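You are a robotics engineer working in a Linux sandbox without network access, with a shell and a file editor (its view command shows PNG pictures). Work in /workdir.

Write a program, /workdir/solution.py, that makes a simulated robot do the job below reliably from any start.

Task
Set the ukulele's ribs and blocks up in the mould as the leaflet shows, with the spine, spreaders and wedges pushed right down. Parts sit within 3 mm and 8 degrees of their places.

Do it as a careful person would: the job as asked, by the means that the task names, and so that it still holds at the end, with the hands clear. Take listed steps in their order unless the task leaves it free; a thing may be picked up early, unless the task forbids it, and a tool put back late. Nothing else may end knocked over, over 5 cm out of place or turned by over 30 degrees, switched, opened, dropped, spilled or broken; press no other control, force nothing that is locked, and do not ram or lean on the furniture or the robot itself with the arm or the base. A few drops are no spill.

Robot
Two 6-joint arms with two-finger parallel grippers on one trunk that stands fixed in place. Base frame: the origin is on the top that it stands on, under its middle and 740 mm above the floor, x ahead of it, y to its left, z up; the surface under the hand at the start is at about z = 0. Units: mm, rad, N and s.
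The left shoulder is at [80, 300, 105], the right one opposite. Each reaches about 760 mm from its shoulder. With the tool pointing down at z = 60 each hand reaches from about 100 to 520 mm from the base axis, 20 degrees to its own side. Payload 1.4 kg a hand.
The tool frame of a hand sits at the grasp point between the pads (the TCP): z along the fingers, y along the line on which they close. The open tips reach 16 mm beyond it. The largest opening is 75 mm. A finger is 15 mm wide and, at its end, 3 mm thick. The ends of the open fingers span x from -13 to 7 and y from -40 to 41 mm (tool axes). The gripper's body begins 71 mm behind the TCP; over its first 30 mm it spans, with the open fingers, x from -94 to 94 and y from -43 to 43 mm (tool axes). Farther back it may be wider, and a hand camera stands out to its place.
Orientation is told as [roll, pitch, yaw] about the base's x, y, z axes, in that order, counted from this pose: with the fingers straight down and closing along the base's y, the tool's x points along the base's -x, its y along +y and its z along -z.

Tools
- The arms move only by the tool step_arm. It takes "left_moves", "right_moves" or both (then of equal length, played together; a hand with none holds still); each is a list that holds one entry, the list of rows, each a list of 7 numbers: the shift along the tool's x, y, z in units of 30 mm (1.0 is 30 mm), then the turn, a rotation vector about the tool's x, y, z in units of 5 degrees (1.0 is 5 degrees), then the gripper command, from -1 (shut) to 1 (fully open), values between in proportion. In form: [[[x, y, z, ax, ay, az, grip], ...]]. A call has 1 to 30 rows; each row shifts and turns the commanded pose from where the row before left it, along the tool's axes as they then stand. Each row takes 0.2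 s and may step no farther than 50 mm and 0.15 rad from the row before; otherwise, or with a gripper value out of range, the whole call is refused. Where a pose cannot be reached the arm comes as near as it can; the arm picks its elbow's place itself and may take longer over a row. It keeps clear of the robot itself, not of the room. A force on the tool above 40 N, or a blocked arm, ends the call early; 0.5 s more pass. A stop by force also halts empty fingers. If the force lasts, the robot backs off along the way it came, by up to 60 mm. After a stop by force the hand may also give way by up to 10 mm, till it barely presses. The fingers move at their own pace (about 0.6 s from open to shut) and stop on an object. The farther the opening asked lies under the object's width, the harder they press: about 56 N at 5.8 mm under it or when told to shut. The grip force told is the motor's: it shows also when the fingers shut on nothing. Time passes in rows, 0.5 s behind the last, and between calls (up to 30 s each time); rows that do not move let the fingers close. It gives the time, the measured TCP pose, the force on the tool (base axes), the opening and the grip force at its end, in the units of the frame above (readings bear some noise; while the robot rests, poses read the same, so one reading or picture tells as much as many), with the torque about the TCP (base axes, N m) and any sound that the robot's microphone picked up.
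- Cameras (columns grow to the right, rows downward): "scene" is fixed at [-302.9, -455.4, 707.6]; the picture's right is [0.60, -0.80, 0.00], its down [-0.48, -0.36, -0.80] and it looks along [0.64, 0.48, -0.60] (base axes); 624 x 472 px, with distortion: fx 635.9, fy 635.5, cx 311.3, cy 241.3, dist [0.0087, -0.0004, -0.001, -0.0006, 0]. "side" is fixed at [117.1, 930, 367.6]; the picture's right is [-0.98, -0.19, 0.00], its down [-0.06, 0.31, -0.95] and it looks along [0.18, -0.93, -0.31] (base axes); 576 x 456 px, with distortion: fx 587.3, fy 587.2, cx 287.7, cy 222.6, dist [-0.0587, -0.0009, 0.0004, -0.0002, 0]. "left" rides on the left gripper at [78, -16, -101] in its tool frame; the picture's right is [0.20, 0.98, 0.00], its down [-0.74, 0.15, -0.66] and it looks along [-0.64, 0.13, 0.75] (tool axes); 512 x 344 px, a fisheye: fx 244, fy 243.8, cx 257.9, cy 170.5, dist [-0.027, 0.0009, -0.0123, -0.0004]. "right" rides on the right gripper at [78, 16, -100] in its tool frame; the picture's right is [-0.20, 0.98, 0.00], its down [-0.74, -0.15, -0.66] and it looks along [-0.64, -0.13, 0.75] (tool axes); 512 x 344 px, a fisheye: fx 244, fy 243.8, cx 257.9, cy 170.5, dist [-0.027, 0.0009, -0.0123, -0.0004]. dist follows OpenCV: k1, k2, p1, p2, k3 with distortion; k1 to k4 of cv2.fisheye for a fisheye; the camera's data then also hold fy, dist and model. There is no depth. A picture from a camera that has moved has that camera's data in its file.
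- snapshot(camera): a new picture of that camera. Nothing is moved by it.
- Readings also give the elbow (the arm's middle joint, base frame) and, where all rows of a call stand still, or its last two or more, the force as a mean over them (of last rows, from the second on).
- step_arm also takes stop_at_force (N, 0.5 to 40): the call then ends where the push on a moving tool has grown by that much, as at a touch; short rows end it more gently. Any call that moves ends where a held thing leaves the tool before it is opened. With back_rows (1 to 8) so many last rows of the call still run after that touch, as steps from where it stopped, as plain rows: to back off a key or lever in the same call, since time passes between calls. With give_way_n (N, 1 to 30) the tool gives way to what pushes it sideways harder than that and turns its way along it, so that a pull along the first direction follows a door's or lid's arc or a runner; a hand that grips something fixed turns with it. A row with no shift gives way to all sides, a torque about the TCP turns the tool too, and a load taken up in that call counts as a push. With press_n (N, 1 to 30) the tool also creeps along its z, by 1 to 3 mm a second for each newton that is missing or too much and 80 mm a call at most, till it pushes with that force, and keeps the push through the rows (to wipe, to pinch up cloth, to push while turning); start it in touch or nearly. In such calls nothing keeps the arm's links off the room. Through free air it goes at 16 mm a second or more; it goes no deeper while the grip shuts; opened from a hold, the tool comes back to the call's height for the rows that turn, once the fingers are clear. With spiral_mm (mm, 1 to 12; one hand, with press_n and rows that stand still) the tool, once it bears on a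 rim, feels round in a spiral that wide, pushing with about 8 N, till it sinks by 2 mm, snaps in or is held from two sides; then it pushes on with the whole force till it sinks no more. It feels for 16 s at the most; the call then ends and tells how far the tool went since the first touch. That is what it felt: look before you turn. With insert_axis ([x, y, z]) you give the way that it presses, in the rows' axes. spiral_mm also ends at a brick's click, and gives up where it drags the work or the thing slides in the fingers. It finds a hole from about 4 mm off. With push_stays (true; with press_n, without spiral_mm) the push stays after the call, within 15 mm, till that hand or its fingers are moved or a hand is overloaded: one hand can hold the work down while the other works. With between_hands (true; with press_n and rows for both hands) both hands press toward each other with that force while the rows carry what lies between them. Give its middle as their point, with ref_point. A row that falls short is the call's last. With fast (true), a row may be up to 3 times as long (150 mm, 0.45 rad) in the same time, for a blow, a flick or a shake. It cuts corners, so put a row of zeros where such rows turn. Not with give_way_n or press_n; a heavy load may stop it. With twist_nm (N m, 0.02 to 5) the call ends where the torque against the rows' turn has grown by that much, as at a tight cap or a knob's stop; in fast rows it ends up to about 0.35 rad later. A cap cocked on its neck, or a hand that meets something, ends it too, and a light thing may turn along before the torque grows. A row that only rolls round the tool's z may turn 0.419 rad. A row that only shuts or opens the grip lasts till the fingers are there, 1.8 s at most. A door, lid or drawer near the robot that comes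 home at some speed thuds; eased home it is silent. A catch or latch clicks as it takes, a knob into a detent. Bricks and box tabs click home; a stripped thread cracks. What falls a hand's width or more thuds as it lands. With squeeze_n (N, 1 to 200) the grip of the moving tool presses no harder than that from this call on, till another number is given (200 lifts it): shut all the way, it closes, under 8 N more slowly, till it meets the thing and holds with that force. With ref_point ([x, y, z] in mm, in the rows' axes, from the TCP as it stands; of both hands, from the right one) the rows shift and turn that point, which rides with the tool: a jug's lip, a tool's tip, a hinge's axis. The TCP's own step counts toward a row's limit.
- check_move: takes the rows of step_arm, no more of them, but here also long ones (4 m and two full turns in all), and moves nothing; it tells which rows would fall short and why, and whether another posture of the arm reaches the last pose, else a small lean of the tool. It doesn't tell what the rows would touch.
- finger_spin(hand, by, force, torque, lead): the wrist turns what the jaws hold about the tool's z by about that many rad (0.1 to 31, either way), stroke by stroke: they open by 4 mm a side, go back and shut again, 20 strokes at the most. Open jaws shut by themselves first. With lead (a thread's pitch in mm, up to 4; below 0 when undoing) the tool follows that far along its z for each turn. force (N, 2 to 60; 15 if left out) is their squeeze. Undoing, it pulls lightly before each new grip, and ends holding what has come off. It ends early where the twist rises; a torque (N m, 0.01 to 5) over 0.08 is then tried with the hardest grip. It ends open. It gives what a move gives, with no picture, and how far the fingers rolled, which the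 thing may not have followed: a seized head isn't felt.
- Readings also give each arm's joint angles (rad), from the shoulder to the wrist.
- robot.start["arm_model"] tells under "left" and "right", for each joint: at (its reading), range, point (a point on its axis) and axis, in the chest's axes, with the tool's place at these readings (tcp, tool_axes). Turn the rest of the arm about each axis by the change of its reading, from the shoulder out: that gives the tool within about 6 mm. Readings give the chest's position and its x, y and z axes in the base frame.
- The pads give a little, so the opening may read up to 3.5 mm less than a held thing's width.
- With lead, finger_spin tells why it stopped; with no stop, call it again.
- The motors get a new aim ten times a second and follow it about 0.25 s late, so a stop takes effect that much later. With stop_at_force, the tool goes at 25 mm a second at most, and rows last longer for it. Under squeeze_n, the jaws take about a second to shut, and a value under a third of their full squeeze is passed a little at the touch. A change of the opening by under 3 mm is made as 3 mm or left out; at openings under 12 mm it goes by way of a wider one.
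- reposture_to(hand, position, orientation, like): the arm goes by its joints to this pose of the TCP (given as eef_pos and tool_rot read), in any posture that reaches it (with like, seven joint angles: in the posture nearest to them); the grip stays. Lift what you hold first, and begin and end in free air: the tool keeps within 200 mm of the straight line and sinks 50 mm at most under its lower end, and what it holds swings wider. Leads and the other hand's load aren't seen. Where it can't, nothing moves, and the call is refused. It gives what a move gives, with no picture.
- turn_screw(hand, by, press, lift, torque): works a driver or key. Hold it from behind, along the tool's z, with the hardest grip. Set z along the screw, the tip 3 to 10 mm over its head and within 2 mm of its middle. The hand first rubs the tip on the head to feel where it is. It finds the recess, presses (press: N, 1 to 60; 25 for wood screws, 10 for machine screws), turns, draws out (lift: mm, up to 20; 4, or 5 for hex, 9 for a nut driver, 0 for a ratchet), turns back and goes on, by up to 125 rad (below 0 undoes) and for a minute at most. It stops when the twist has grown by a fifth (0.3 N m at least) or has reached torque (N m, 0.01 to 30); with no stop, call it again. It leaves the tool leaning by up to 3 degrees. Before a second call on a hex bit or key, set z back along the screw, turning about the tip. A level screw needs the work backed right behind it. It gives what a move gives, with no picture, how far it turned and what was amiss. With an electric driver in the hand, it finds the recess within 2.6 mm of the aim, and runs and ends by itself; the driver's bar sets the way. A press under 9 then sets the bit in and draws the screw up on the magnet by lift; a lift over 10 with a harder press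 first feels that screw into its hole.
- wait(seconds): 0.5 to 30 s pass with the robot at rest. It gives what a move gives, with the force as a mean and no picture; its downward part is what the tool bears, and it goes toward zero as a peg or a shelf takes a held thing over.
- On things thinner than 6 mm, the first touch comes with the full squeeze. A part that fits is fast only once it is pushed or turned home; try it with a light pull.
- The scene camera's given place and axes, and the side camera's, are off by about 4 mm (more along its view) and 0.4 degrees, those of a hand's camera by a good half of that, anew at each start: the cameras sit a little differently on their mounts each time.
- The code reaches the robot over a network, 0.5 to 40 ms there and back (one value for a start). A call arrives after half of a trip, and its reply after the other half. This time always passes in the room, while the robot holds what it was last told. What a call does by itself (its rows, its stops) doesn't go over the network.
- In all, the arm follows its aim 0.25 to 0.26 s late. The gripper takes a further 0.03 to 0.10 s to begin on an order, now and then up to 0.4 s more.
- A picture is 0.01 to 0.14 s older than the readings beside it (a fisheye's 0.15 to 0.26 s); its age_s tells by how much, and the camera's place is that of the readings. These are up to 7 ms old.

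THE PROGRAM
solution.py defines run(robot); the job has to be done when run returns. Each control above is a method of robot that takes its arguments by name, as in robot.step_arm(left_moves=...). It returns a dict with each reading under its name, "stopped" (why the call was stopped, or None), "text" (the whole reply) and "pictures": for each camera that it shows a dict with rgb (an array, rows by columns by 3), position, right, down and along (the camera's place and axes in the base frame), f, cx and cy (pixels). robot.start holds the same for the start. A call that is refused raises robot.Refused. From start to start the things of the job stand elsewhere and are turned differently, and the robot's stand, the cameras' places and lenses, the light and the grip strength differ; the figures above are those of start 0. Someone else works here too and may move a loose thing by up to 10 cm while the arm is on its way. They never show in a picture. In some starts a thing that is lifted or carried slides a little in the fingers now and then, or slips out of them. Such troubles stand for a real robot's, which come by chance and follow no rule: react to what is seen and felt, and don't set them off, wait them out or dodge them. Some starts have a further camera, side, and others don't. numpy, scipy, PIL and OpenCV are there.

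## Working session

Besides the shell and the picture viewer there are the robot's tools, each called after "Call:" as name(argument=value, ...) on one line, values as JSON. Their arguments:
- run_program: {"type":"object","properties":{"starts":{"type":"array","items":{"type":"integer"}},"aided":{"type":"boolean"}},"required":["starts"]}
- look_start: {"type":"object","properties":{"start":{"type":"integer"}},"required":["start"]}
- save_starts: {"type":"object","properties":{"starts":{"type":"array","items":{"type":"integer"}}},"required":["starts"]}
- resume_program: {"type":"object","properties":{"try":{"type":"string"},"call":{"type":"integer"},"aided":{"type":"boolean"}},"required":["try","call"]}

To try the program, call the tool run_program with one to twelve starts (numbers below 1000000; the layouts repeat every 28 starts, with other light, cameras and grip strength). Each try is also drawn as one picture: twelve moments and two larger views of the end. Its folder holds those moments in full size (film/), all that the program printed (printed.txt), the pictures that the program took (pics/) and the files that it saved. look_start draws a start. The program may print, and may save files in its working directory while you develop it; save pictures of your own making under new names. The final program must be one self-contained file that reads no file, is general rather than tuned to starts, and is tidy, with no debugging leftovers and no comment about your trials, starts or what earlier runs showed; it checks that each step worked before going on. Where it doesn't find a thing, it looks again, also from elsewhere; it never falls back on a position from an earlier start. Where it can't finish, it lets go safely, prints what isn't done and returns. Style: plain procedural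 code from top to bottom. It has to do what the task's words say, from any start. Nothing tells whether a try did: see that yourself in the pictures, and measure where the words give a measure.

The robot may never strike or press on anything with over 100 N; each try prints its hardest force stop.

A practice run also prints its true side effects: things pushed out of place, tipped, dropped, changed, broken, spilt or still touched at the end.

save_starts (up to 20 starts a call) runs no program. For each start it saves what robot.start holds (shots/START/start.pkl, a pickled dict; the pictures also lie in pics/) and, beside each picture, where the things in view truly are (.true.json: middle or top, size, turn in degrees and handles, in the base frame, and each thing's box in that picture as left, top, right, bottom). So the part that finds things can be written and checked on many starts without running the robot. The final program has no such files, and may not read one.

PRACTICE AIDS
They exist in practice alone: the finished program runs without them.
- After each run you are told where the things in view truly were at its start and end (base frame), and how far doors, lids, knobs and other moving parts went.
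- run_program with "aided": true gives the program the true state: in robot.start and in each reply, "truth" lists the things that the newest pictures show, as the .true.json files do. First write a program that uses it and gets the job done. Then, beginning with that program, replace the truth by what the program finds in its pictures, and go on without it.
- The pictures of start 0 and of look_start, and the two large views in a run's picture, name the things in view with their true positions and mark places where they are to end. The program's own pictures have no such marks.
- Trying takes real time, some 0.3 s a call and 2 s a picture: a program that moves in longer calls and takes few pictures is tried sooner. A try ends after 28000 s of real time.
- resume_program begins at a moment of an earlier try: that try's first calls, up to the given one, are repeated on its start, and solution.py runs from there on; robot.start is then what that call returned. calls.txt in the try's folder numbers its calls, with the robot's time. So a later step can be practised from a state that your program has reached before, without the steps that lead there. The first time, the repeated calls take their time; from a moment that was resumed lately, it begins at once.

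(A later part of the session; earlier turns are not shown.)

```bash
cd /workdir; cat src/10_geometry.py; sed -n 35,228p src/20_shapes.py
```

```text
# ---------------------------------------------------------------------------------------------
# Geometry
# ---------------------------------------------------------------------------------------------

X, Y, Z = range(3)
inverse = np.linalg.inv
norm = np.linalg.norm


def unit(vectors):
    return vectors / (norm(vectors, axis=-1, keepdims=True) + 1e-12)


def frame(rotation, place):
    pose = np.zeros(np.broadcast_shapes(np.shape(rotation)[:-2], np.shape(place)[:-1]) + (4, 4))
    pose[..., :3, :3] = rotation
    pose[..., :3, 3] = place
    pose[..., 3, 3] = 1
    return pose


def shift(x=0.0, y=0.0, z=0.0):
    return frame(np.eye(3), np.stack(np.broadcast_arrays(x, y, z), -1))


def spin(axis, angle):
    """A turn about a coordinate axis."""
    pose = frame(np.eye(3), np.zeros(np.shape(angle) + (3,)))
    i, j = (axis + 1) % 3, (axis + 2) % 3
    pose[..., i, i] = pose[..., j, j] = np.cos(angle)
    pose[..., j, i] = np.sin(angle)
    pose[..., i, j] = -np.sin(angle)
    return pose


def twist(step):
    """The pose for six numbers: a shift and a rotation vector."""
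    step = np.array(step, float)
    return frame(Rotation.from_rotvec(step[..., 3:]).as_matrix(), step[..., :3])


def untwist(pose):
    turn = Rotation.from_matrix(pose[..., :3, :3]).as_rotvec()
    return np.concatenate([pose[..., :3, 3], turn], -1)


def apply(pose, points):
    return points @ np.swapaxes(pose[..., :3, :3], -1, -2) + pose[..., None, :3, 3]


def between(start, end, spacing):
    """Poses on the straight way from start (left out) to end, about spacing mm apart."""
    step = untwist(inverse(start) @ end)
    count = int(max(norm(step[:3]), 200 * norm(step[3:])) / spacing) + 1
    return start @ twist(np.outer(np.arange(1, count + 1) / count, step))


def upright(pose, z):
    """The nearest pose that stands upright at this height."""
    return shift(*pose[:2, 3], z) @ spin(Z, np.arctan2(pose[Y, X], pose[X, X]))

def level(points, z):
    return np.column_stack([points, np.full(len(points), z)])


def ring(points):
    return np.vstack([points, points[:1]])


def rectangle(length, width):
    return np.array([[1, 1], [-1, 1], [-1, -1], [1, -1]]) * [length / 2, width / 2]


def circle(x, y, z, radius):
    turn = np.linspace(0, 2 * np.pi, 17)
    return level(np.column_stack([x + radius * np.cos(turn), y + radius * np.sin(turn)]), z)


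def along(line, spacing=2.5):
    """Evenly spread points on a polyline, with its direction at each."""
    line = np.asarray(line, float)
    steps = np.diff(line, axis=0)
    reach = np.concatenate([[0], np.cumsum(norm(steps, axis=1))])
    count = max(1, round(reach[-1] / spacing))
    marks = (np.arange(count) + 0.5) * reach[-1] / count
    piece = np.searchsorted(reach, marks) - 1
    tangents = unit(steps[piece])
    return line[piece] + tangents * (marks - reach[piece])[:, None], tangents


def sides(corners):
    return list(zip(corners, np.roll(corners, -1, 0)))


def band(line, other):
    """The four-cornered faces between two polylines."""
    return np.stack([line[:-1], line[1:], other[1:], other[:-1]], 1)


def wall(line, low, high):
    return band(level(line, low), level(line, high))


def box_faces(low, high):
    low, high = np.array(low, float), np.array(high, float)
    plan = rectangle(*(high - low)[:2]) + (high + low)[:2] / 2
    return np.vstack([wall(ring(plan), low[Z], high[Z]),
                      [level(plan, low[Z]), level(plan, high[Z])]])


def skin_points(faces, spacing=3.0):
    points = []
    for a, b, c, d in faces:
        u = np.linspace(0, 1, int(max(norm(b - a), norm(c - d)) / spacing) + 2)[:, None, None]
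        v = np.linspace(0, 1, int(max(norm(d - a), norm(c - b)) / spacing) + 2)[:, None]
        points.append(((a + u * (b - a)) * (1 - v) + (d + u * (c - d)) * v).reshape(-1, 3))
    points = np.vstack(points)
    return points[np.unique(np.round(points / (spacing / 2)), axis=0, return_index=True)[1]]


def new_shape(lines, faces, top=None, spacing=2.5, skin_spacing=3.0):
    """top is the polyline by which the shape is searched for from above."""
    points, tangents = (np.vstack(half) for half in zip(*(along(l, spacing) for l in lines)))
    faces = np.vstack(faces)
    skin = skin_points(faces, skin_spacing)
    return SimpleNamespace(points=points, tangents=tangents, faces=faces, top=top, skin=skin,
                           tree=cKDTree(skin), red_side=np.zeros((len(points), 2, 3)))


def joined(things):
    """The edges and faces of several things as one shape."""
    turns = [thing.pose[:3, :3].T for thing in things]
    return SimpleNamespace(
        points=np.vstack([apply(thing.pose, thing.shape.points) for thing in things]),
        faces=np.vstack([apply(thing.pose, thing.shape.faces) for thing in things]),
        tangents=np.vstack([thing.shape.tangents @ turn for thing, turn in zip(things, turns)]),
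        red_side=np.vstack([thing.shape.red_side @ turn for thing, turn in zip(things, turns)]))


def half_outline(inset=0.0, count=73):
    """The left half of the cavity's outline, from the neck end to the tail end."""
    bearing = np.linspace(0, np.pi, count)
    radius = CubicSpline(np.radians(BEARINGS), CAVITY, bc_type="clamped")(bearing)
    line = radius[:, None] * np.column_stack([np.cos(bearing), np.sin(bearing)])
    return line - inset * outward(line)


def outward(line):
    return unit(np.gradient(line, axis=0)) @ [[0, -1], [1, 0]]


def mould_shape():
    half = half_outline()
    cavity = np.vstack([half, half[-2::-1] * [1, -1]])
    angles = np.arange(4)[:, None] * np.pi / 2 + np.linspace(0, np.pi / 2, 6)
    centres = rectangle(*(2 * (np.array(MOULD_HALF) - MOULD_CORNER)))[:, None]
    outside = centres + MOULD_CORNER * np.stack([np.cos(angles), np.sin(angles)], -1)
    outside = ring(outside.reshape(-1, 2))
    groove = np.array([(x, width) for *ends, width in GROOVE for x in ends])
    groove = np.vstack([groove, groove[::-1] * [1, -1]])
    rim = cavity[::2]
    border = rim / np.abs(rim / np.subtract(MOULD_HALF, 2)).max(1, keepdims=True)
    lines = [level(cavity, MOULD_TOP), level(cavity, MOULD_FLOOR), level(outside, MOULD_TOP),
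             level(outside, 0), circle(132.3, 0, MOULD_TOP, 5.5),
             *sides(level(groove, MOULD_FLOOR)),
             *(circle(*screw, MOULD_TOP, 2.7) for screw in rectangle(254.4, 180))]
    faces = [wall(rim * 1.003, MOULD_FLOOR, MOULD_TOP), wall(outside, 0, MOULD_TOP),
             band(level(rim * 1.01, MOULD_TOP), level(border, MOULD_TOP))]
    shape = new_shape(lines, faces, [level(cavity, MOULD_TOP), level(outside, MOULD_TOP)], 3.0)
    floor = skin_points(band(level(half, MOULD_FLOOR), level(half * [1, -1], MOULD_FLOOR)))
    shape.skin = np.vstack([shape.skin, floor])
    return shape


def rib_line(side, inset):
    line = half_outline(RIB_PLAY + inset)
    line[[0, -1], Y] = RIB_PLAY
    return (line - [0, RIB_MIDDLE]) * [1, side]


def rib_shape(side):
    """A rib's edges also know on which side of them its red wood lies."""
    outer, middle, inner = (rib_line(side, inset * RIB_THICKNESS) for inset in (0, 0.5, 1))
    lines, inward = [], []
    for line, into in ((outer, -side), (inner, side)):
        for z, up in ((0, 1), (RIB_HEIGHT, -1)):
            lines.append(level(line, z))
            across = into * np.cross(along(lines[-1])[1], [0, 0, 1])
            inward.append(np.stack([across, np.broadcast_to([0, 0, up], across.shape)], 1))
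        for end, beside in ((0, 1), (-1, -2)):
            lines.append([[*line[end], 0], [*line[end], RIB_HEIGHT]])
            ways = unit(level([middle[end] - line[end], line[beside] - line[end]], 0))
            inward.append(np.tile(ways, (len(along(lines[-1])[0]), 1, 1)))
    shape = new_shape(lines, [wall(middle[::2], 0, RIB_HEIGHT)], [level(middle, RIB_HEIGHT)])
    shape.red_side = np.vstack(inward)
    return shape


def slab_shape(profile, thickness, boxes, marks=()):
    """A profile in x and z with a thickness in y; boxes (x from, to, z from, to) fill it."""
    front, back = (np.insert(np.array(profile, float), Y, y, 1)
                   for y in (-thickness / 2, thickness / 2))
    lines = sides(front) + sides(back) + list(zip(front, back))
    faces = [box_faces((a, -thickness / 2, c), (b, thickness / 2, d)) for a, b, c, d in boxes]
    top = [[np.array(a), np.array(b)] for a, b in lines if a[Z] == b[Z] == front[:, Z].max()]
    return new_shape([*lines, *marks], faces, [*top, *marks], 2.0)


def block_shape(width, thickness, height):
    half = width / 2
    profile = [(-half, 0), (half, 0), (half, height), (-half, height)]
    return slab_shape(profile, thickness, [(-half, half, 0, height)])


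def spine_shape():
    half, height, floor = SPINE[X] / 2, SPINE[Z], SPINE_NOTCH_FLOOR
    cuts = [x + way * SPINE_NOTCH_WIDTH / 2 for x in SPINE_NOTCHES for way in (-1, 1)]
    profile = [(half, height), (half, 0), (-half, 0), (-half, height)]
    for a, b in zip(cuts[::2], cuts[1::2]):
        profile += [(a, height), (a, floor), (b, floor), (b, height)]
    teeth = np.reshape([-half, *cuts, half], (-1, 2))
    boxes = [(-half, half, 0, floor)] + [(a, b, floor, height) for a, b in teeth]
    return slab_shape(profile, SPINE[Y], boxes, [circle(46.0, 0, height, 5.0)])


def spreader_shape(length):
    half, height = length / 2, SPREADER_HEIGHT
    notch, depth = SPREADER_NOTCH[0] / 2, SPREADER_NOTCH[1]
    foot = half - SPREADER_BEVEL[0]
    right = [(half, height), (half, SPREADER_BEVEL[1]), (foot, 0), (notch, 0), (notch, depth)]
    boxes = [(-foot, -notch, 0, depth), (notch, foot, 0, depth), (-half, half, depth, height)]
    return slab_shape(right + [(-x, z) for x, z in right[::-1]], SPREADER_THICKNESS, boxes)


def wedge_shape():
    half, point, taper = WEDGE[X] / 2, WEDGE_POINT[0] / 2, WEDGE_POINT[1]
    right = [(point, 0), (half, taper), (half, WEDGE[Z])]
    boxes = [(-point, point, 0, taper), (-half, half, taper, WEDGE[Z])]
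    return slab_shape(right + [(-x, z) for x, z in right[::-1]], WEDGE[Y], boxes)


def leaflet_shape():
    """The sheet leans back from its foot, which lies on the y axis."""
    width, height, lean = LEAFLET
    foot = np.array([[0, -width / 2, 5.6], [0, width / 2, 5.6]])
    head = foot + height * np.array([np.sin(lean), 0, np.cos(lean)])
    sheet = band(foot, head)
    props = [band(np.array([a, b]), np.array([b * [1, 1, 0], b])) for a, b in zip(foot, head)]
    return new_shape(sides(sheet[0]), [sheet, *props], [foot], 6.0, 6.0)


def fingers_shape(opening):
    """The outline of the open fingers as their own camera sees it."""
    lines = []
```

```bash
cd /workdir; sed -n 73,268p src/30_vision.py
```

```text
def hidden(points, eye, faces):
    """Which points lie behind one of the faces, or far behind one and just beside it."""
    corners, rays = (faces - eye).astype(np.float32), (points - eye).astype(np.float32)
    normals = unit(np.cross(corners[:, 2] - corners[:, 0], corners[:, 3] - corners[:, 1]))
    distance = (normals * corners[:, 0]).sum(1)
    facing = np.sign(distance)[:, None]
    depth = rays @ (normals * facing).T - np.abs(distance)
    behind, margin, rays = depth > 0.3, np.float32(-0.011) * (depth > 7), unit(rays)
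    for k in range(4):
        behind &= rays @ (unit(np.cross(corners[:, k], corners[:, k - 3])) * facing).T >= margin
    middles = unit(unit(corners).mean(1))
    behind &= rays @ middles.T > (unit(corners) * middles[:, None]).sum(-1).min(1) - 0.002
    return behind.any(1)


def visible_edges(view, shape, pose, blockers):
    """The indices of the shape's edge points that the view can show."""
    points, eye = apply(pose, shape.points), view.pose[:3, 3]
    facing = np.einsum("ijk,ik->ij", shape.red_side @ pose[:3, :3].T, points - eye)
    index = np.flatnonzero((at_pixels(view.usable, project(view, points)) > 0)
                           & (facing[:, 0] * facing[:, 1] <= 0))
    faces = np.vstack([apply(pose, shape.faces), *blockers, *view.robot])
    return index[~hidden(points[index], eye, faces)]


def match_edges(view, shape, pose, index, sigma):
    """For edge points: their pixels, normals, the offset and weight of the edge found there,
    and how many pixels each stands for (at most one)."""
    points = apply(pose, shape.points[index])
    pixels = project(view, points)
    tangents = project(view, points + shape.tangents[index] @ pose[:3, :3].T) - pixels
    share = np.minimum(1, norm(tangents, axis=1))
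    tangents = unit(tangents)
    normals = tangents[:, ::-1] * [1, -1]
    reach = max(3, 2.5 * sigma) + 1
    offsets = np.arange(-reach, reach + 0.1, 0.5)
    spots = pixels[:, None] + offsets[:, None] * normals[:, None]
    left, middle, right = (
        cv2.remap(view.colours, (spots + aside * tangents[:, None]).astype(np.float32), None,
                  cv2.INTER_CUBIC, borderMode=cv2.BORDER_REPLICATE) for aside in (-1.2, 0, 1.2))
    profile = (left + middle + right) / 3
    slope, lengthwise = profile[:, 2:] - profile[:, :-2], (right - left)[:, 2:-2] / 2.4
    inward = project(view, points + shape.red_side[index].sum(1) @ pose[:3, :3].T) - pixels
    red = shape.red_side[index].any((1, 2))[:, None]
    reddening = np.maximum(0, 2 * slope[..., 3] * np.sign((inward * normals).sum(1))[:, None])
    slope = np.where(red, reddening, norm(slope[..., :3], axis=-1))
    lengthwise = np.where(red, 2 * lengthwise[..., 3], norm(lengthwise[..., :3], axis=-1))
    before, peak, after = slope[:, :-2], slope[:, 1:-1], slope[:, 2:]
    places = offsets[2:-2] + 0.25 * (before - after) / np.minimum(before - 2 * peak + after, -1e-6)
    faint = 0.04 * (np.abs(profile[:, 2:-2, 0]) + 25)
    weights = peak ** 2 / (peak ** 2 + faint ** 2 + 12 * lengthwise ** 2)
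    weights *= np.exp(-0.5 * np.minimum((places / sigma) ** 2, 50))
    weights *= (peak >= before) & (peak > after)
    best = (np.arange(len(index)), weights.argmax(1))
    return pixels, normals, np.where(weights[best] > 0, places[best], 0), weights[best], share


def fit(views, shape, expected, spread, pivot=None, blockers=(), sigmas=NARROWING, first=None):
    """Fit a shape's pose to the views.

    It may differ from the expected pose by about spread (three shifts and three turns, or the
    root of their covariance) along the axes of pivot. The result has the pose, its covariance,
    the number of edge points in view, and as its quality the share of them that lie on an edge.
    """
    pivot = expected if pivot is None else pivot
    spread = np.diag(spread) if np.ndim(spread) == 1 else spread
    pose, local = expected if first is None else first, inverse(pivot) @ expected
    scaled = np.linalg.pinv(spread) @ untwist(inverse(pivot) @ pose @ inverse(local))
    for round_, sigma in enumerate(sigmas):
        if round_ % 3 == 0:
            shown = [visible_edges(view, shape, pose, blockers) for view in views]
        normal, gradient, found, count = np.eye(6), -scaled, 0.0, 0.0
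        for view, index in zip(views, shown):
            if len(index) == 0:
                continue
            pixels, normals, offsets, weights, share = match_edges(view, shape, pose, index, sigma)
            points = apply(pose, shape.points[index])
            moved = project(view, points + 0.1 * pivot[:3, :3].T[:, None]) - pixels
            by_shift = (moved * normals).sum(-1).T / 0.1
            levers = apply(inverse(pivot), points)
            slope = np.hstack([by_shift, np.cross(levers, by_shift)]) @ spread
            trust = weights * share / (1 + sigma ** 2)
            normal += slope.T @ (slope * trust[:, None])
            gradient += slope.T @ (trust * offsets)
            found, count = found + weights @ share, count + share.sum()
        scaled = scaled + np.linalg.solve(normal, gradient)
        pose = pivot @ twist(spread @ scaled) @ local
    return SimpleNamespace(pose=pose, quality=found / (count + 5), count=count,
                           covariance=spread @ inverse(normal) @ spread.T, surprise=norm(scaled))


def edge_maps(colours, usable, blur):
    """For each of the directions, how much of an edge runs that way at each pixel."""
    smooth = cv2.GaussianBlur(colours[..., :3], (0, 0), 0.8)
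    gain = 100 / 8 / (smooth[..., 0] + 25)
    dx, dy = (cv2.Sobel(smooth, -1, *order) for order in ((1, 0), (0, 1)))
    xx, xy, yy = ((a * b).sum(-1) * gain ** 2 for a, b in ((dx, dx), (dx, dy), (dy, dy)))
    strength = (xx + yy) / (xx + yy + 12) * usable
    xx, xy, yy = (value / (xx + yy + 1e-3) for value in (xx, xy, yy))
    maps = []
    for angle in np.arange(DIRECTIONS) * np.pi / DIRECTIONS:
        sine, cosine = float(np.sin(angle)), float(np.cos(angle))
        across = np.square(sine ** 2 * xx - 2 * sine * cosine * xy + cosine ** 2 * yy)
        response = cv2.dilate(across * across * across * strength, np.ones((3, 3), np.uint8))
        maps.append(cv2.GaussianBlur(response, (0, 0), blur))
    return np.array(maps)


def direction_bins(tangents):
    angle = np.arctan2(tangents[..., 1], tangents[..., 0])
    return np.round(angle / np.pi * DIRECTIONS).astype(int) % DIRECTIONS


def likeliest_poses(view, shape, expected, spread, pivot, blockers=(), count=3):
    """Out of many poses within the spread, the few that put most of the shape on edges."""
    maps = np.moveaxis(edge_maps(view.colours, view.usable, 2.0), 0, -1)
    index = visible_edges(view, shape, expected, blockers)
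    index = index[::len(index) // 150 + 1]
    spread = np.diag(spread) if np.ndim(spread) == 1 else spread
    points = apply(inverse(pivot) @ expected, shape.points[index])
    ahead = apply(expected, shape.points[index] + shape.tangents[index])
    bins = direction_bins(project(view, ahead) - project(view, apply(pivot, points)))
    chance, kept = np.random.default_rng(0), np.zeros((1, 6))
    for width in (1.3, 0.5, 0.25, 0.12):
        draws = np.resize(kept, (2500, 6)) + width * chance.normal(size=(2500, 6))
        poses = inverse(view.pose) @ pivot @ twist(draws @ spread.T)
        responses = at_pixels(maps, to_pixels(view.lens, apply(poses, points)))
        scores = responses[:, np.arange(len(bins)), bins].sum(1) - 0.1 * (draws ** 2).sum(1)
        kept = draws[np.argsort(-scores)[:40]]
    return pivot @ twist(kept[:count * 5:5] @ spread.T) @ inverse(pivot) @ expected


def fit_widely(view, shape, expected, spread, pivot, blockers=(), good=0.6):
    """Fit a shape; where it does not lock on at once, search the whole spread first."""
    best = fit([view], shape, expected, spread, pivot, blockers)
    if best.quality < good and best.count > 10:
        for first in likeliest_poses(view, shape, expected, spread, pivot, blockers):
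            found = fit([view], shape, expected, spread, pivot, blockers, (5, 4, *NARROWING), first)
            best = max(best, found, key=lambda result: result.quality)
    return best


def uncovered(view, faces):
    """The view's usable pixels, without those that show one of the faces."""
    usable = view.usable.copy()
    corners = np.linspace(faces, np.roll(faces, -1, 1), 6, False, axis=2).reshape(len(faces), -1, 3)
    ahead = (unit(corners - view.pose[:3, 3]) @ view.pose[:3, Z]).min(1) > -0.1
    for outline in np.round(project(view, corners[ahead])).astype(np.int32):
        cv2.fillPoly(usable, [outline], 0)
    return cv2.erode(usable, np.ones((5, 5), np.uint8))


def plan_edges(views, z, area, known=()):
    """Edge maps, 3 mm a cell, of the plane at height z as the views show it beside the known."""
    low, high = area
    xs, ys = (np.arange(a, b, 1.5) for a, b in zip(low, low + (high - low) // 3 * 3 - 0.1))
    grid = np.stack(np.broadcast_arrays(xs, ys[:, None], z), -1).astype(np.float32)
    total, seen = 0, 0
    for view in views:
        pixels = project(view, grid).astype(np.float32)
        usable = uncovered(view, np.vstack(known)) if len(known) else view.usable
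        usable = at_pixels(usable, pixels)
        steep = np.clip(3 * unit(view.pose[:3, 3] - grid[::2, ::2])[..., Z] - 1, 0, 1)
        weight = (usable[::2, ::2] * steep).astype(np.float32)
        colours = cv2.remap(view.colours, pixels, None, cv2.INTER_LINEAR)
        total, seen = total + weight * edge_maps(colours, usable, 1.2)[:, ::2, ::2], seen + weight
    return (total + 0.1) / (seen + 1)


def search_plan(layers, low, count):
    """The likeliest poses on the table of a shape; a layer has edge maps and their outline."""
    samples = []
    for maps, outline in layers:
        size = sum(norm(np.diff(line, axis=0), axis=1).sum() for line in outline)
        pieces = [along(line, min(size / 50, norm(np.ptp(line, axis=0)) / 4)) for line in outline]
        samples.append((maps, *(np.vstack(half) for half in zip(*pieces))))
    radius = max(norm(points[:, :2], axis=1).max() for _, points, _ in samples)
    margin = int(radius / 3) + 2
    samples = [(np.pad(maps, ((0, 0), (margin, margin), (margin, margin))), *rest)
               for maps, *rest in samples]
    height, width = layers[0][0].shape[1:]
    best, best_yaw = np.zeros((2, height, width), np.float32)
    for yaw in np.arange(0, 2 * np.pi, min(0.13, 4 / radius)):
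        turn, score = spin(Z, yaw), np.zeros_like(best)
        for maps, points, tangents in samples:
            cells = np.round(apply(turn, points) / 3).astype(int) + margin
            for (column, row, _), k in zip(cells, direction_bins(apply(turn, tangents))):
                score += maps[k, row:row + height, column:column + width]
        best_yaw[score > best] = yaw
        best = np.maximum(best, score)
    poses = []
    for _ in range(count):
        row, column = np.unravel_index(best.argmax(), best.shape)
        poses.append(shift(*(low + 3 * np.array([column, row]))) @ spin(Z, best_yaw[row, column]))
        cv2.circle(best, (int(column), int(row)), 4, 0, -1)
    return poses
```

```bash
cd /workdir; wc -l src/*.py; cat src/00_head.py src/10_geometry.py src/20_shapes.py
```

```text
   20 src/00_head.py
   60 src/10_geometry.py
  245 src/20_shapes.py
  268 src/30_vision.py
  178 src/40_arm.py
  265 src/50_motion.py
  232 src/60_looking.py
  187 src/65_finding.py
  190 src/70_planning.py
  140 src/75_handling.py
  156 src/80_seating.py
   86 src/90_job.py
 2027 total
"""Set a ukulele's ribs, blocks, spine, spreaders and wedges up in their mould.

All places are in the mould's frame, in mm: the origin lies on the table under the mould's
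middle, x points to its red dot and z up. Poses are 4 x 4 matrices.
"""
import contextlib
import functools
import itertools
import re
from types import SimpleNamespace

import cv2
import numpy as np
from scipy.interpolate import CubicSpline
from scipy.spatial import ConvexHull, cKDTree
from scipy.spatial.transform import Rotation


class Setback(Exception):
    """A step did not work; the text says how."""
# ---------------------------------------------------------------------------------------------
# Geometry
# ---------------------------------------------------------------------------------------------

X, Y, Z = range(3)
inverse = np.linalg.inv
norm = np.linalg.norm


def unit(vectors):
    return vectors / (norm(vectors, axis=-1, keepdims=True) + 1e-12)


def frame(rotation, place):
    pose = np.zeros(np.broadcast_shapes(np.shape(rotation)[:-2], np.shape(place)[:-1]) + (4, 4))
    pose[..., :3, :3] = rotation
    pose[..., :3, 3] = place
    pose[..., 3, 3] = 1
    return pose


def shift(x=0.0, y=0.0, z=0.0):
    return frame(np.eye(3), np.stack(np.broadcast_arrays(x, y, z), -1))


def spin(axis, angle):
    """A turn about a coordinate axis."""
    pose = frame(np.eye(3), np.zeros(np.shape(angle) + (3,)))
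    i, j = (axis + 1) % 3, (axis + 2) % 3
    pose[..., i, i] = pose[..., j, j] = np.cos(angle)
    pose[..., j, i] = np.sin(angle)
    pose[..., i, j] = -np.sin(angle)
    return pose


def twist(step):
    """The pose for six numbers: a shift and a rotation vector."""
    step = np.array(step, float)
    return frame(Rotation.from_rotvec(step[..., 3:]).as_matrix(), step[..., :3])


def untwist(pose):
    turn = Rotation.from_matrix(pose[..., :3, :3]).as_rotvec()
    return np.concatenate([pose[..., :3, 3], turn], -1)


def apply(pose, points):
    return points @ np.swapaxes(pose[..., :3, :3], -1, -2) + pose[..., None, :3, 3]


def between(start, end, spacing):
    """Poses on the straight way from start (left out) to end, about spacing mm apart."""
    step = untwist(inverse(start) @ end)
    count = int(max(norm(step[:3]), 200 * norm(step[3:])) / spacing) + 1
    return start @ twist(np.outer(np.arange(1, count + 1) / count, step))


def upright(pose, z):
    """The nearest pose that stands upright at this height."""
    return shift(*pose[:2, 3], z) @ spin(Z, np.arctan2(pose[Y, X], pose[X, X]))
# ---------------------------------------------------------------------------------------------
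# Shapes: each has points on its edges, flat faces that hide things, and points on its skin
# ---------------------------------------------------------------------------------------------

MOULD_TOP, MOULD_FLOOR, GROOVE_FLOOR = 50.0, 14.4, 9.6
MOULD_HALF = (145.0, 107.6)
MOULD_CORNER = 20.3
BEARINGS = [0, 8, 16, 24, 32, 42, 54, 66, 78, 90, 102, 114, 126, 138, 150, 160, 170, 180]
CAVITY = [118.7, 119.35, 119.3, 116.25, 109.25, 93.55, 69.45, 57.65, 56.1, 60.4, 71.25, 85.8,
          99.6, 112.0, 119.65, 121.05, 120.3, 118.85]
GROOVE = [(115.0, 96.9, 19.4), (96.9, 85.5, 7.5), (85.5, -86.5, 9.4), (-86.5, -98.7, 7.5),
          (-98.7, -115.3, 15.4)]
RIB_PLAY, RIB_THICKNESS, RIB_HEIGHT, RIB_MIDDLE = 0.4, 2.6, 54.8, 50.0
SPINE = (170.6, 18.0, 39.6)
SPINE_NOTCHES, SPINE_MIDDLE = (-59.0, 23.0, 69.0), -0.5
SPINE_NOTCH_WIDTH, SPINE_NOTCH_FLOOR = 17.8, 21.6
SPREADER_THICKNESS, SPREADER_HEIGHT = 16.0, 46.3
SPREADER_NOTCH = (20.0, 17.5)
SPREADER_BEVEL = (2.0, 4.0)
BLOCK_HEIGHT = 71.4
WEDGE = (12.0, 14.0, 87.0)
WEDGE_POINT = (8.0, 25.0)
HOLDER = (32.0, 32.0, 35.2)
HOLDER_FLOOR = 3.5
LEAFLET = (420.0, 297.0, 0.52)

# A finger's sections along the tool's z: z, the x of its rear, of its pad's rear and of its
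# front, and its thickness. The hand's body is given by its outline in x and z.
FINGER = [(15.7, -5.7, -4.9, 9.3, 0.8), (-14.7, -32.4, -27.4, 9.3, 6.2),
          (-42.0, -65.0, -44.6, 9.3, 17.4), (-71.0, -98.0, -76.0, 16.0, 25.0)]
HAND_BODY = [(-98, -49), (-67, -42), (-30, -42), (15, -66), (15, -200), (-98, -200)]
FINGERTIP = 16.0
WIDEST = 75.0


def level(points, z):
    return np.column_stack([points, np.full(len(points), z)])


def ring(points):
    return np.vstack([points, points[:1]])


def rectangle(length, width):
    return np.array([[1, 1], [-1, 1], [-1, -1], [1, -1]]) * [length / 2, width / 2]


def circle(x, y, z, radius):
    turn = np.linspace(0, 2 * np.pi, 17)
    return level(np.column_stack([x + radius * np.cos(turn), y + radius * np.sin(turn)]), z)


def along(line, spacing=2.5):
    """Evenly spread points on a polyline, with its direction at each."""
    line = np.asarray(line, float)
    steps = np.diff(line, axis=0)
    reach = np.concatenate([[0], np.cumsum(norm(steps, axis=1))])
    count = max(1, round(reach[-1] / spacing))
    marks = (np.arange(count) + 0.5) * reach[-1] / count
    piece = np.searchsorted(reach, marks) - 1
    tangents = unit(steps[piece])
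    return line[piece] + tangents * (marks - reach[piece])[:, None], tangents


def sides(corners):
    return list(zip(corners, np.roll(corners, -1, 0)))


def band(line, other):
    """The four-cornered faces between two polylines."""
    return np.stack([line[:-1], line[1:], other[1:], other[:-1]], 1)


def wall(line, low, high):
    return band(level(line, low), level(line, high))


def box_faces(low, high):
    low, high = np.array(low, float), np.array(high, float)
    plan = rectangle(*(high - low)[:2]) + (high + low)[:2] / 2
    return np.vstack([wall(ring(plan), low[Z], high[Z]),
                      [level(plan, low[Z]), level(plan, high[Z])]])


def skin_points(faces, spacing=3.0):
    points = []
    for a, b, c, d in faces:
        u = np.linspace(0, 1, int(max(norm(b - a), norm(c - d)) / spacing) + 2)[:, None, None]
        v = np.linspace(0, 1, int(max(norm(d - a), norm(c - b)) / spacing) + 2)[:, None]
        points.append(((a + u * (b - a)) * (1 - v) + (d + u * (c - d)) * v).reshape(-1, 3))
    points = np.vstack(points)
    return points[np.unique(np.round(points / (spacing / 2)), axis=0, return_index=True)[1]]


def new_shape(lines, faces, top=None, spacing=2.5, skin_spacing=3.0):
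    """top is the polyline by which the shape is searched for from above."""
    points, tangents = (np.vstack(half) for half in zip(*(along(l, spacing) for l in lines)))
    faces = np.vstack(faces)
    skin = skin_points(faces, skin_spacing)
    return SimpleNamespace(points=points, tangents=tangents, faces=faces, top=top, skin=skin,
                           tree=cKDTree(skin), red_side=np.zeros((len(points), 2, 3)))


def joined(things):
    """The edges and faces of several things as one shape."""
    turns = [thing.pose[:3, :3].T for thing in things]
    return SimpleNamespace(
        points=np.vstack([apply(thing.pose, thing.shape.points) for thing in things]),
        faces=np.vstack([apply(thing.pose, thing.shape.faces) for thing in things]),
        tangents=np.vstack([thing.shape.tangents @ turn for thing, turn in zip(things, turns)]),
        red_side=np.vstack([thing.shape.red_side @ turn for thing, turn in zip(things, turns)]))


def half_outline(inset=0.0, count=73):
    """The left half of the cavity's outline, from the neck end to the tail end."""
    bearing = np.linspace(0, np.pi, count)
    radius = CubicSpline(np.radians(BEARINGS), CAVITY, bc_type="clamped")(bearing)
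    line = radius[:, None] * np.column_stack([np.cos(bearing), np.sin(bearing)])
    return line - inset * outward(line)


def outward(line):
    return unit(np.gradient(line, axis=0)) @ [[0, -1], [1, 0]]


def mould_shape():
    half = half_outline()
    cavity = np.vstack([half, half[-2::-1] * [1, -1]])
    angles = np.arange(4)[:, None] * np.pi / 2 + np.linspace(0, np.pi / 2, 6)
    centres = rectangle(*(2 * (np.array(MOULD_HALF) - MOULD_CORNER)))[:, None]
    outside = centres + MOULD_CORNER * np.stack([np.cos(angles), np.sin(angles)], -1)
    outside = ring(outside.reshape(-1, 2))
    groove = np.array([(x, width) for *ends, width in GROOVE for x in ends])
    groove = np.vstack([groove, groove[::-1] * [1, -1]])
    rim = cavity[::2]
    border = rim / np.abs(rim / np.subtract(MOULD_HALF, 2)).max(1, keepdims=True)
    lines = [level(cavity, MOULD_TOP), level(cavity, MOULD_FLOOR), level(outside, MOULD_TOP),
             level(outside, 0), circle(132.3, 0, MOULD_TOP, 5.5),
             *sides(level(groove, MOULD_FLOOR)),
             *(circle(*screw, MOULD_TOP, 2.7) for screw in rectangle(254.4, 180))]
    faces = [wall(rim * 1.003, MOULD_FLOOR, MOULD_TOP), wall(outside, 0, MOULD_TOP),
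             band(level(rim * 1.01, MOULD_TOP), level(border, MOULD_TOP))]
    shape = new_shape(lines, faces, [level(cavity, MOULD_TOP), level(outside, MOULD_TOP)], 3.0)
    floor = skin_points(band(level(half, MOULD_FLOOR), level(half * [1, -1], MOULD_FLOOR)))
    shape.skin = np.vstack([shape.skin, floor])
    return shape


def rib_line(side, inset):
    line = half_outline(RIB_PLAY + inset)
    line[[0, -1], Y] = RIB_PLAY
    return (line - [0, RIB_MIDDLE]) * [1, side]


def rib_shape(side):
    """A rib's edges also know on which side of them its red wood lies."""
    outer, middle, inner = (rib_line(side, inset * RIB_THICKNESS) for inset in (0, 0.5, 1))
    lines, inward = [], []
    for line, into in ((outer, -side), (inner, side)):
        for z, up in ((0, 1), (RIB_HEIGHT, -1)):
            lines.append(level(line, z))
            across = into * np.cross(along(lines[-1])[1], [0, 0, 1])
            inward.append(np.stack([across, np.broadcast_to([0, 0, up], across.shape)], 1))
        for end, beside in ((0, 1), (-1, -2)):
            lines.append([[*line[end], 0], [*line[end], RIB_HEIGHT]])
            ways = unit(level([middle[end] - line[end], line[beside] - line[end]], 0))
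            inward.append(np.tile(ways, (len(along(lines[-1])[0]), 1, 1)))
    shape = new_shape(lines, [wall(middle[::2], 0, RIB_HEIGHT)], [level(middle, RIB_HEIGHT)])
    shape.red_side = np.vstack(inward)
    return shape


def slab_shape(profile, thickness, boxes, marks=()):
    """A profile in x and z with a thickness in y; boxes (x from, to, z from, to) fill it."""
    front, back = (np.insert(np.array(profile, float), Y, y, 1)
                   for y in (-thickness / 2, thickness / 2))
    lines = sides(front) + sides(back) + list(zip(front, back))
    faces = [box_faces((a, -thickness / 2, c), (b, thickness / 2, d)) for a, b, c, d in boxes]
    top = [[np.array(a), np.array(b)] for a, b in lines if a[Z] == b[Z] == front[:, Z].max()]
    return new_shape([*lines, *marks], faces, [*top, *marks], 2.0)


def block_shape(width, thickness, height):
    half = width / 2
    profile = [(-half, 0), (half, 0), (half, height), (-half, height)]
    return slab_shape(profile, thickness, [(-half, half, 0, height)])


def spine_shape():
    half, height, floor = SPINE[X] / 2, SPINE[Z], SPINE_NOTCH_FLOOR
    cuts = [x + way * SPINE_NOTCH_WIDTH / 2 for x in SPINE_NOTCHES for way in (-1, 1)]
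    profile = [(half, height), (half, 0), (-half, 0), (-half, height)]
    for a, b in zip(cuts[::2], cuts[1::2]):
        profile += [(a, height), (a, floor), (b, floor), (b, height)]
    teeth = np.reshape([-half, *cuts, half], (-1, 2))
    boxes = [(-half, half, 0, floor)] + [(a, b, floor, height) for a, b in teeth]
    return slab_shape(profile, SPINE[Y], boxes, [circle(46.0, 0, height, 5.0)])


def spreader_shape(length):
    half, height = length / 2, SPREADER_HEIGHT
    notch, depth = SPREADER_NOTCH[0] / 2, SPREADER_NOTCH[1]
    foot = half - SPREADER_BEVEL[0]
    right = [(half, height), (half, SPREADER_BEVEL[1]), (foot, 0), (notch, 0), (notch, depth)]
    boxes = [(-foot, -notch, 0, depth), (notch, foot, 0, depth), (-half, half, depth, height)]
    return slab_shape(right + [(-x, z) for x, z in right[::-1]], SPREADER_THICKNESS, boxes)


def wedge_shape():
    half, point, taper = WEDGE[X] / 2, WEDGE_POINT[0] / 2, WEDGE_POINT[1]
    right = [(point, 0), (half, taper), (half, WEDGE[Z])]
    boxes = [(-point, point, 0, taper), (-half, half, taper, WEDGE[Z])]
    return slab_shape(right + [(-x, z) for x, z in right[::-1]], WEDGE[Y], boxes)


def leaflet_shape():
    """The sheet leans back from its foot, which lies on the y axis."""
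    width, height, lean = LEAFLET
    foot = np.array([[0, -width / 2, 5.6], [0, width / 2, 5.6]])
    head = foot + height * np.array([np.sin(lean), 0, np.cos(lean)])
    sheet = band(foot, head)
    props = [band(np.array([a, b]), np.array([b * [1, 1, 0], b])) for a, b in zip(foot, head)]
    return new_shape(sides(sheet[0]), [sheet, *props], [foot], 6.0, 6.0)


def fingers_shape(opening):
    """The outline of the open fingers as their own camera sees it."""
    lines = []
    for side in (1, -1):
        backs = [(front, side * (opening / 2 + thick), z) for z, _, _, front, thick in FINGER[:3]]
        pads = [(pad, side * opening / 2, z) for z, _, pad, _, _ in FINGER[:3]]
        lines += [backs, pads, [pads[0], backs[0]]]
    return new_shape(lines, [box_faces((-94, -43, -101), (0, 43, -71))], spacing=1.5)


def gripper_pieces(opening):
    """The corners of the convex pieces of a hand: fingers, body and camera."""
    pieces = []
    for side in (1, -1):
        sections = [[(x, side * (opening / 2 + y), z) for x in (rear, front)
                     for y in (0, max(thick, 3))] for z, rear, _, front, thick in FINGER]
        pieces += [np.array(a + b) for a, b in zip(sections, sections[1:])]
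    for outline, half in ((HAND_BODY, 58), (itertools.product((15, 102), (-150, -74)), 45)):
        pieces.append(np.array([(x, y, z) for x, z in outline for y in (-half, half)], float))
    return pieces
```

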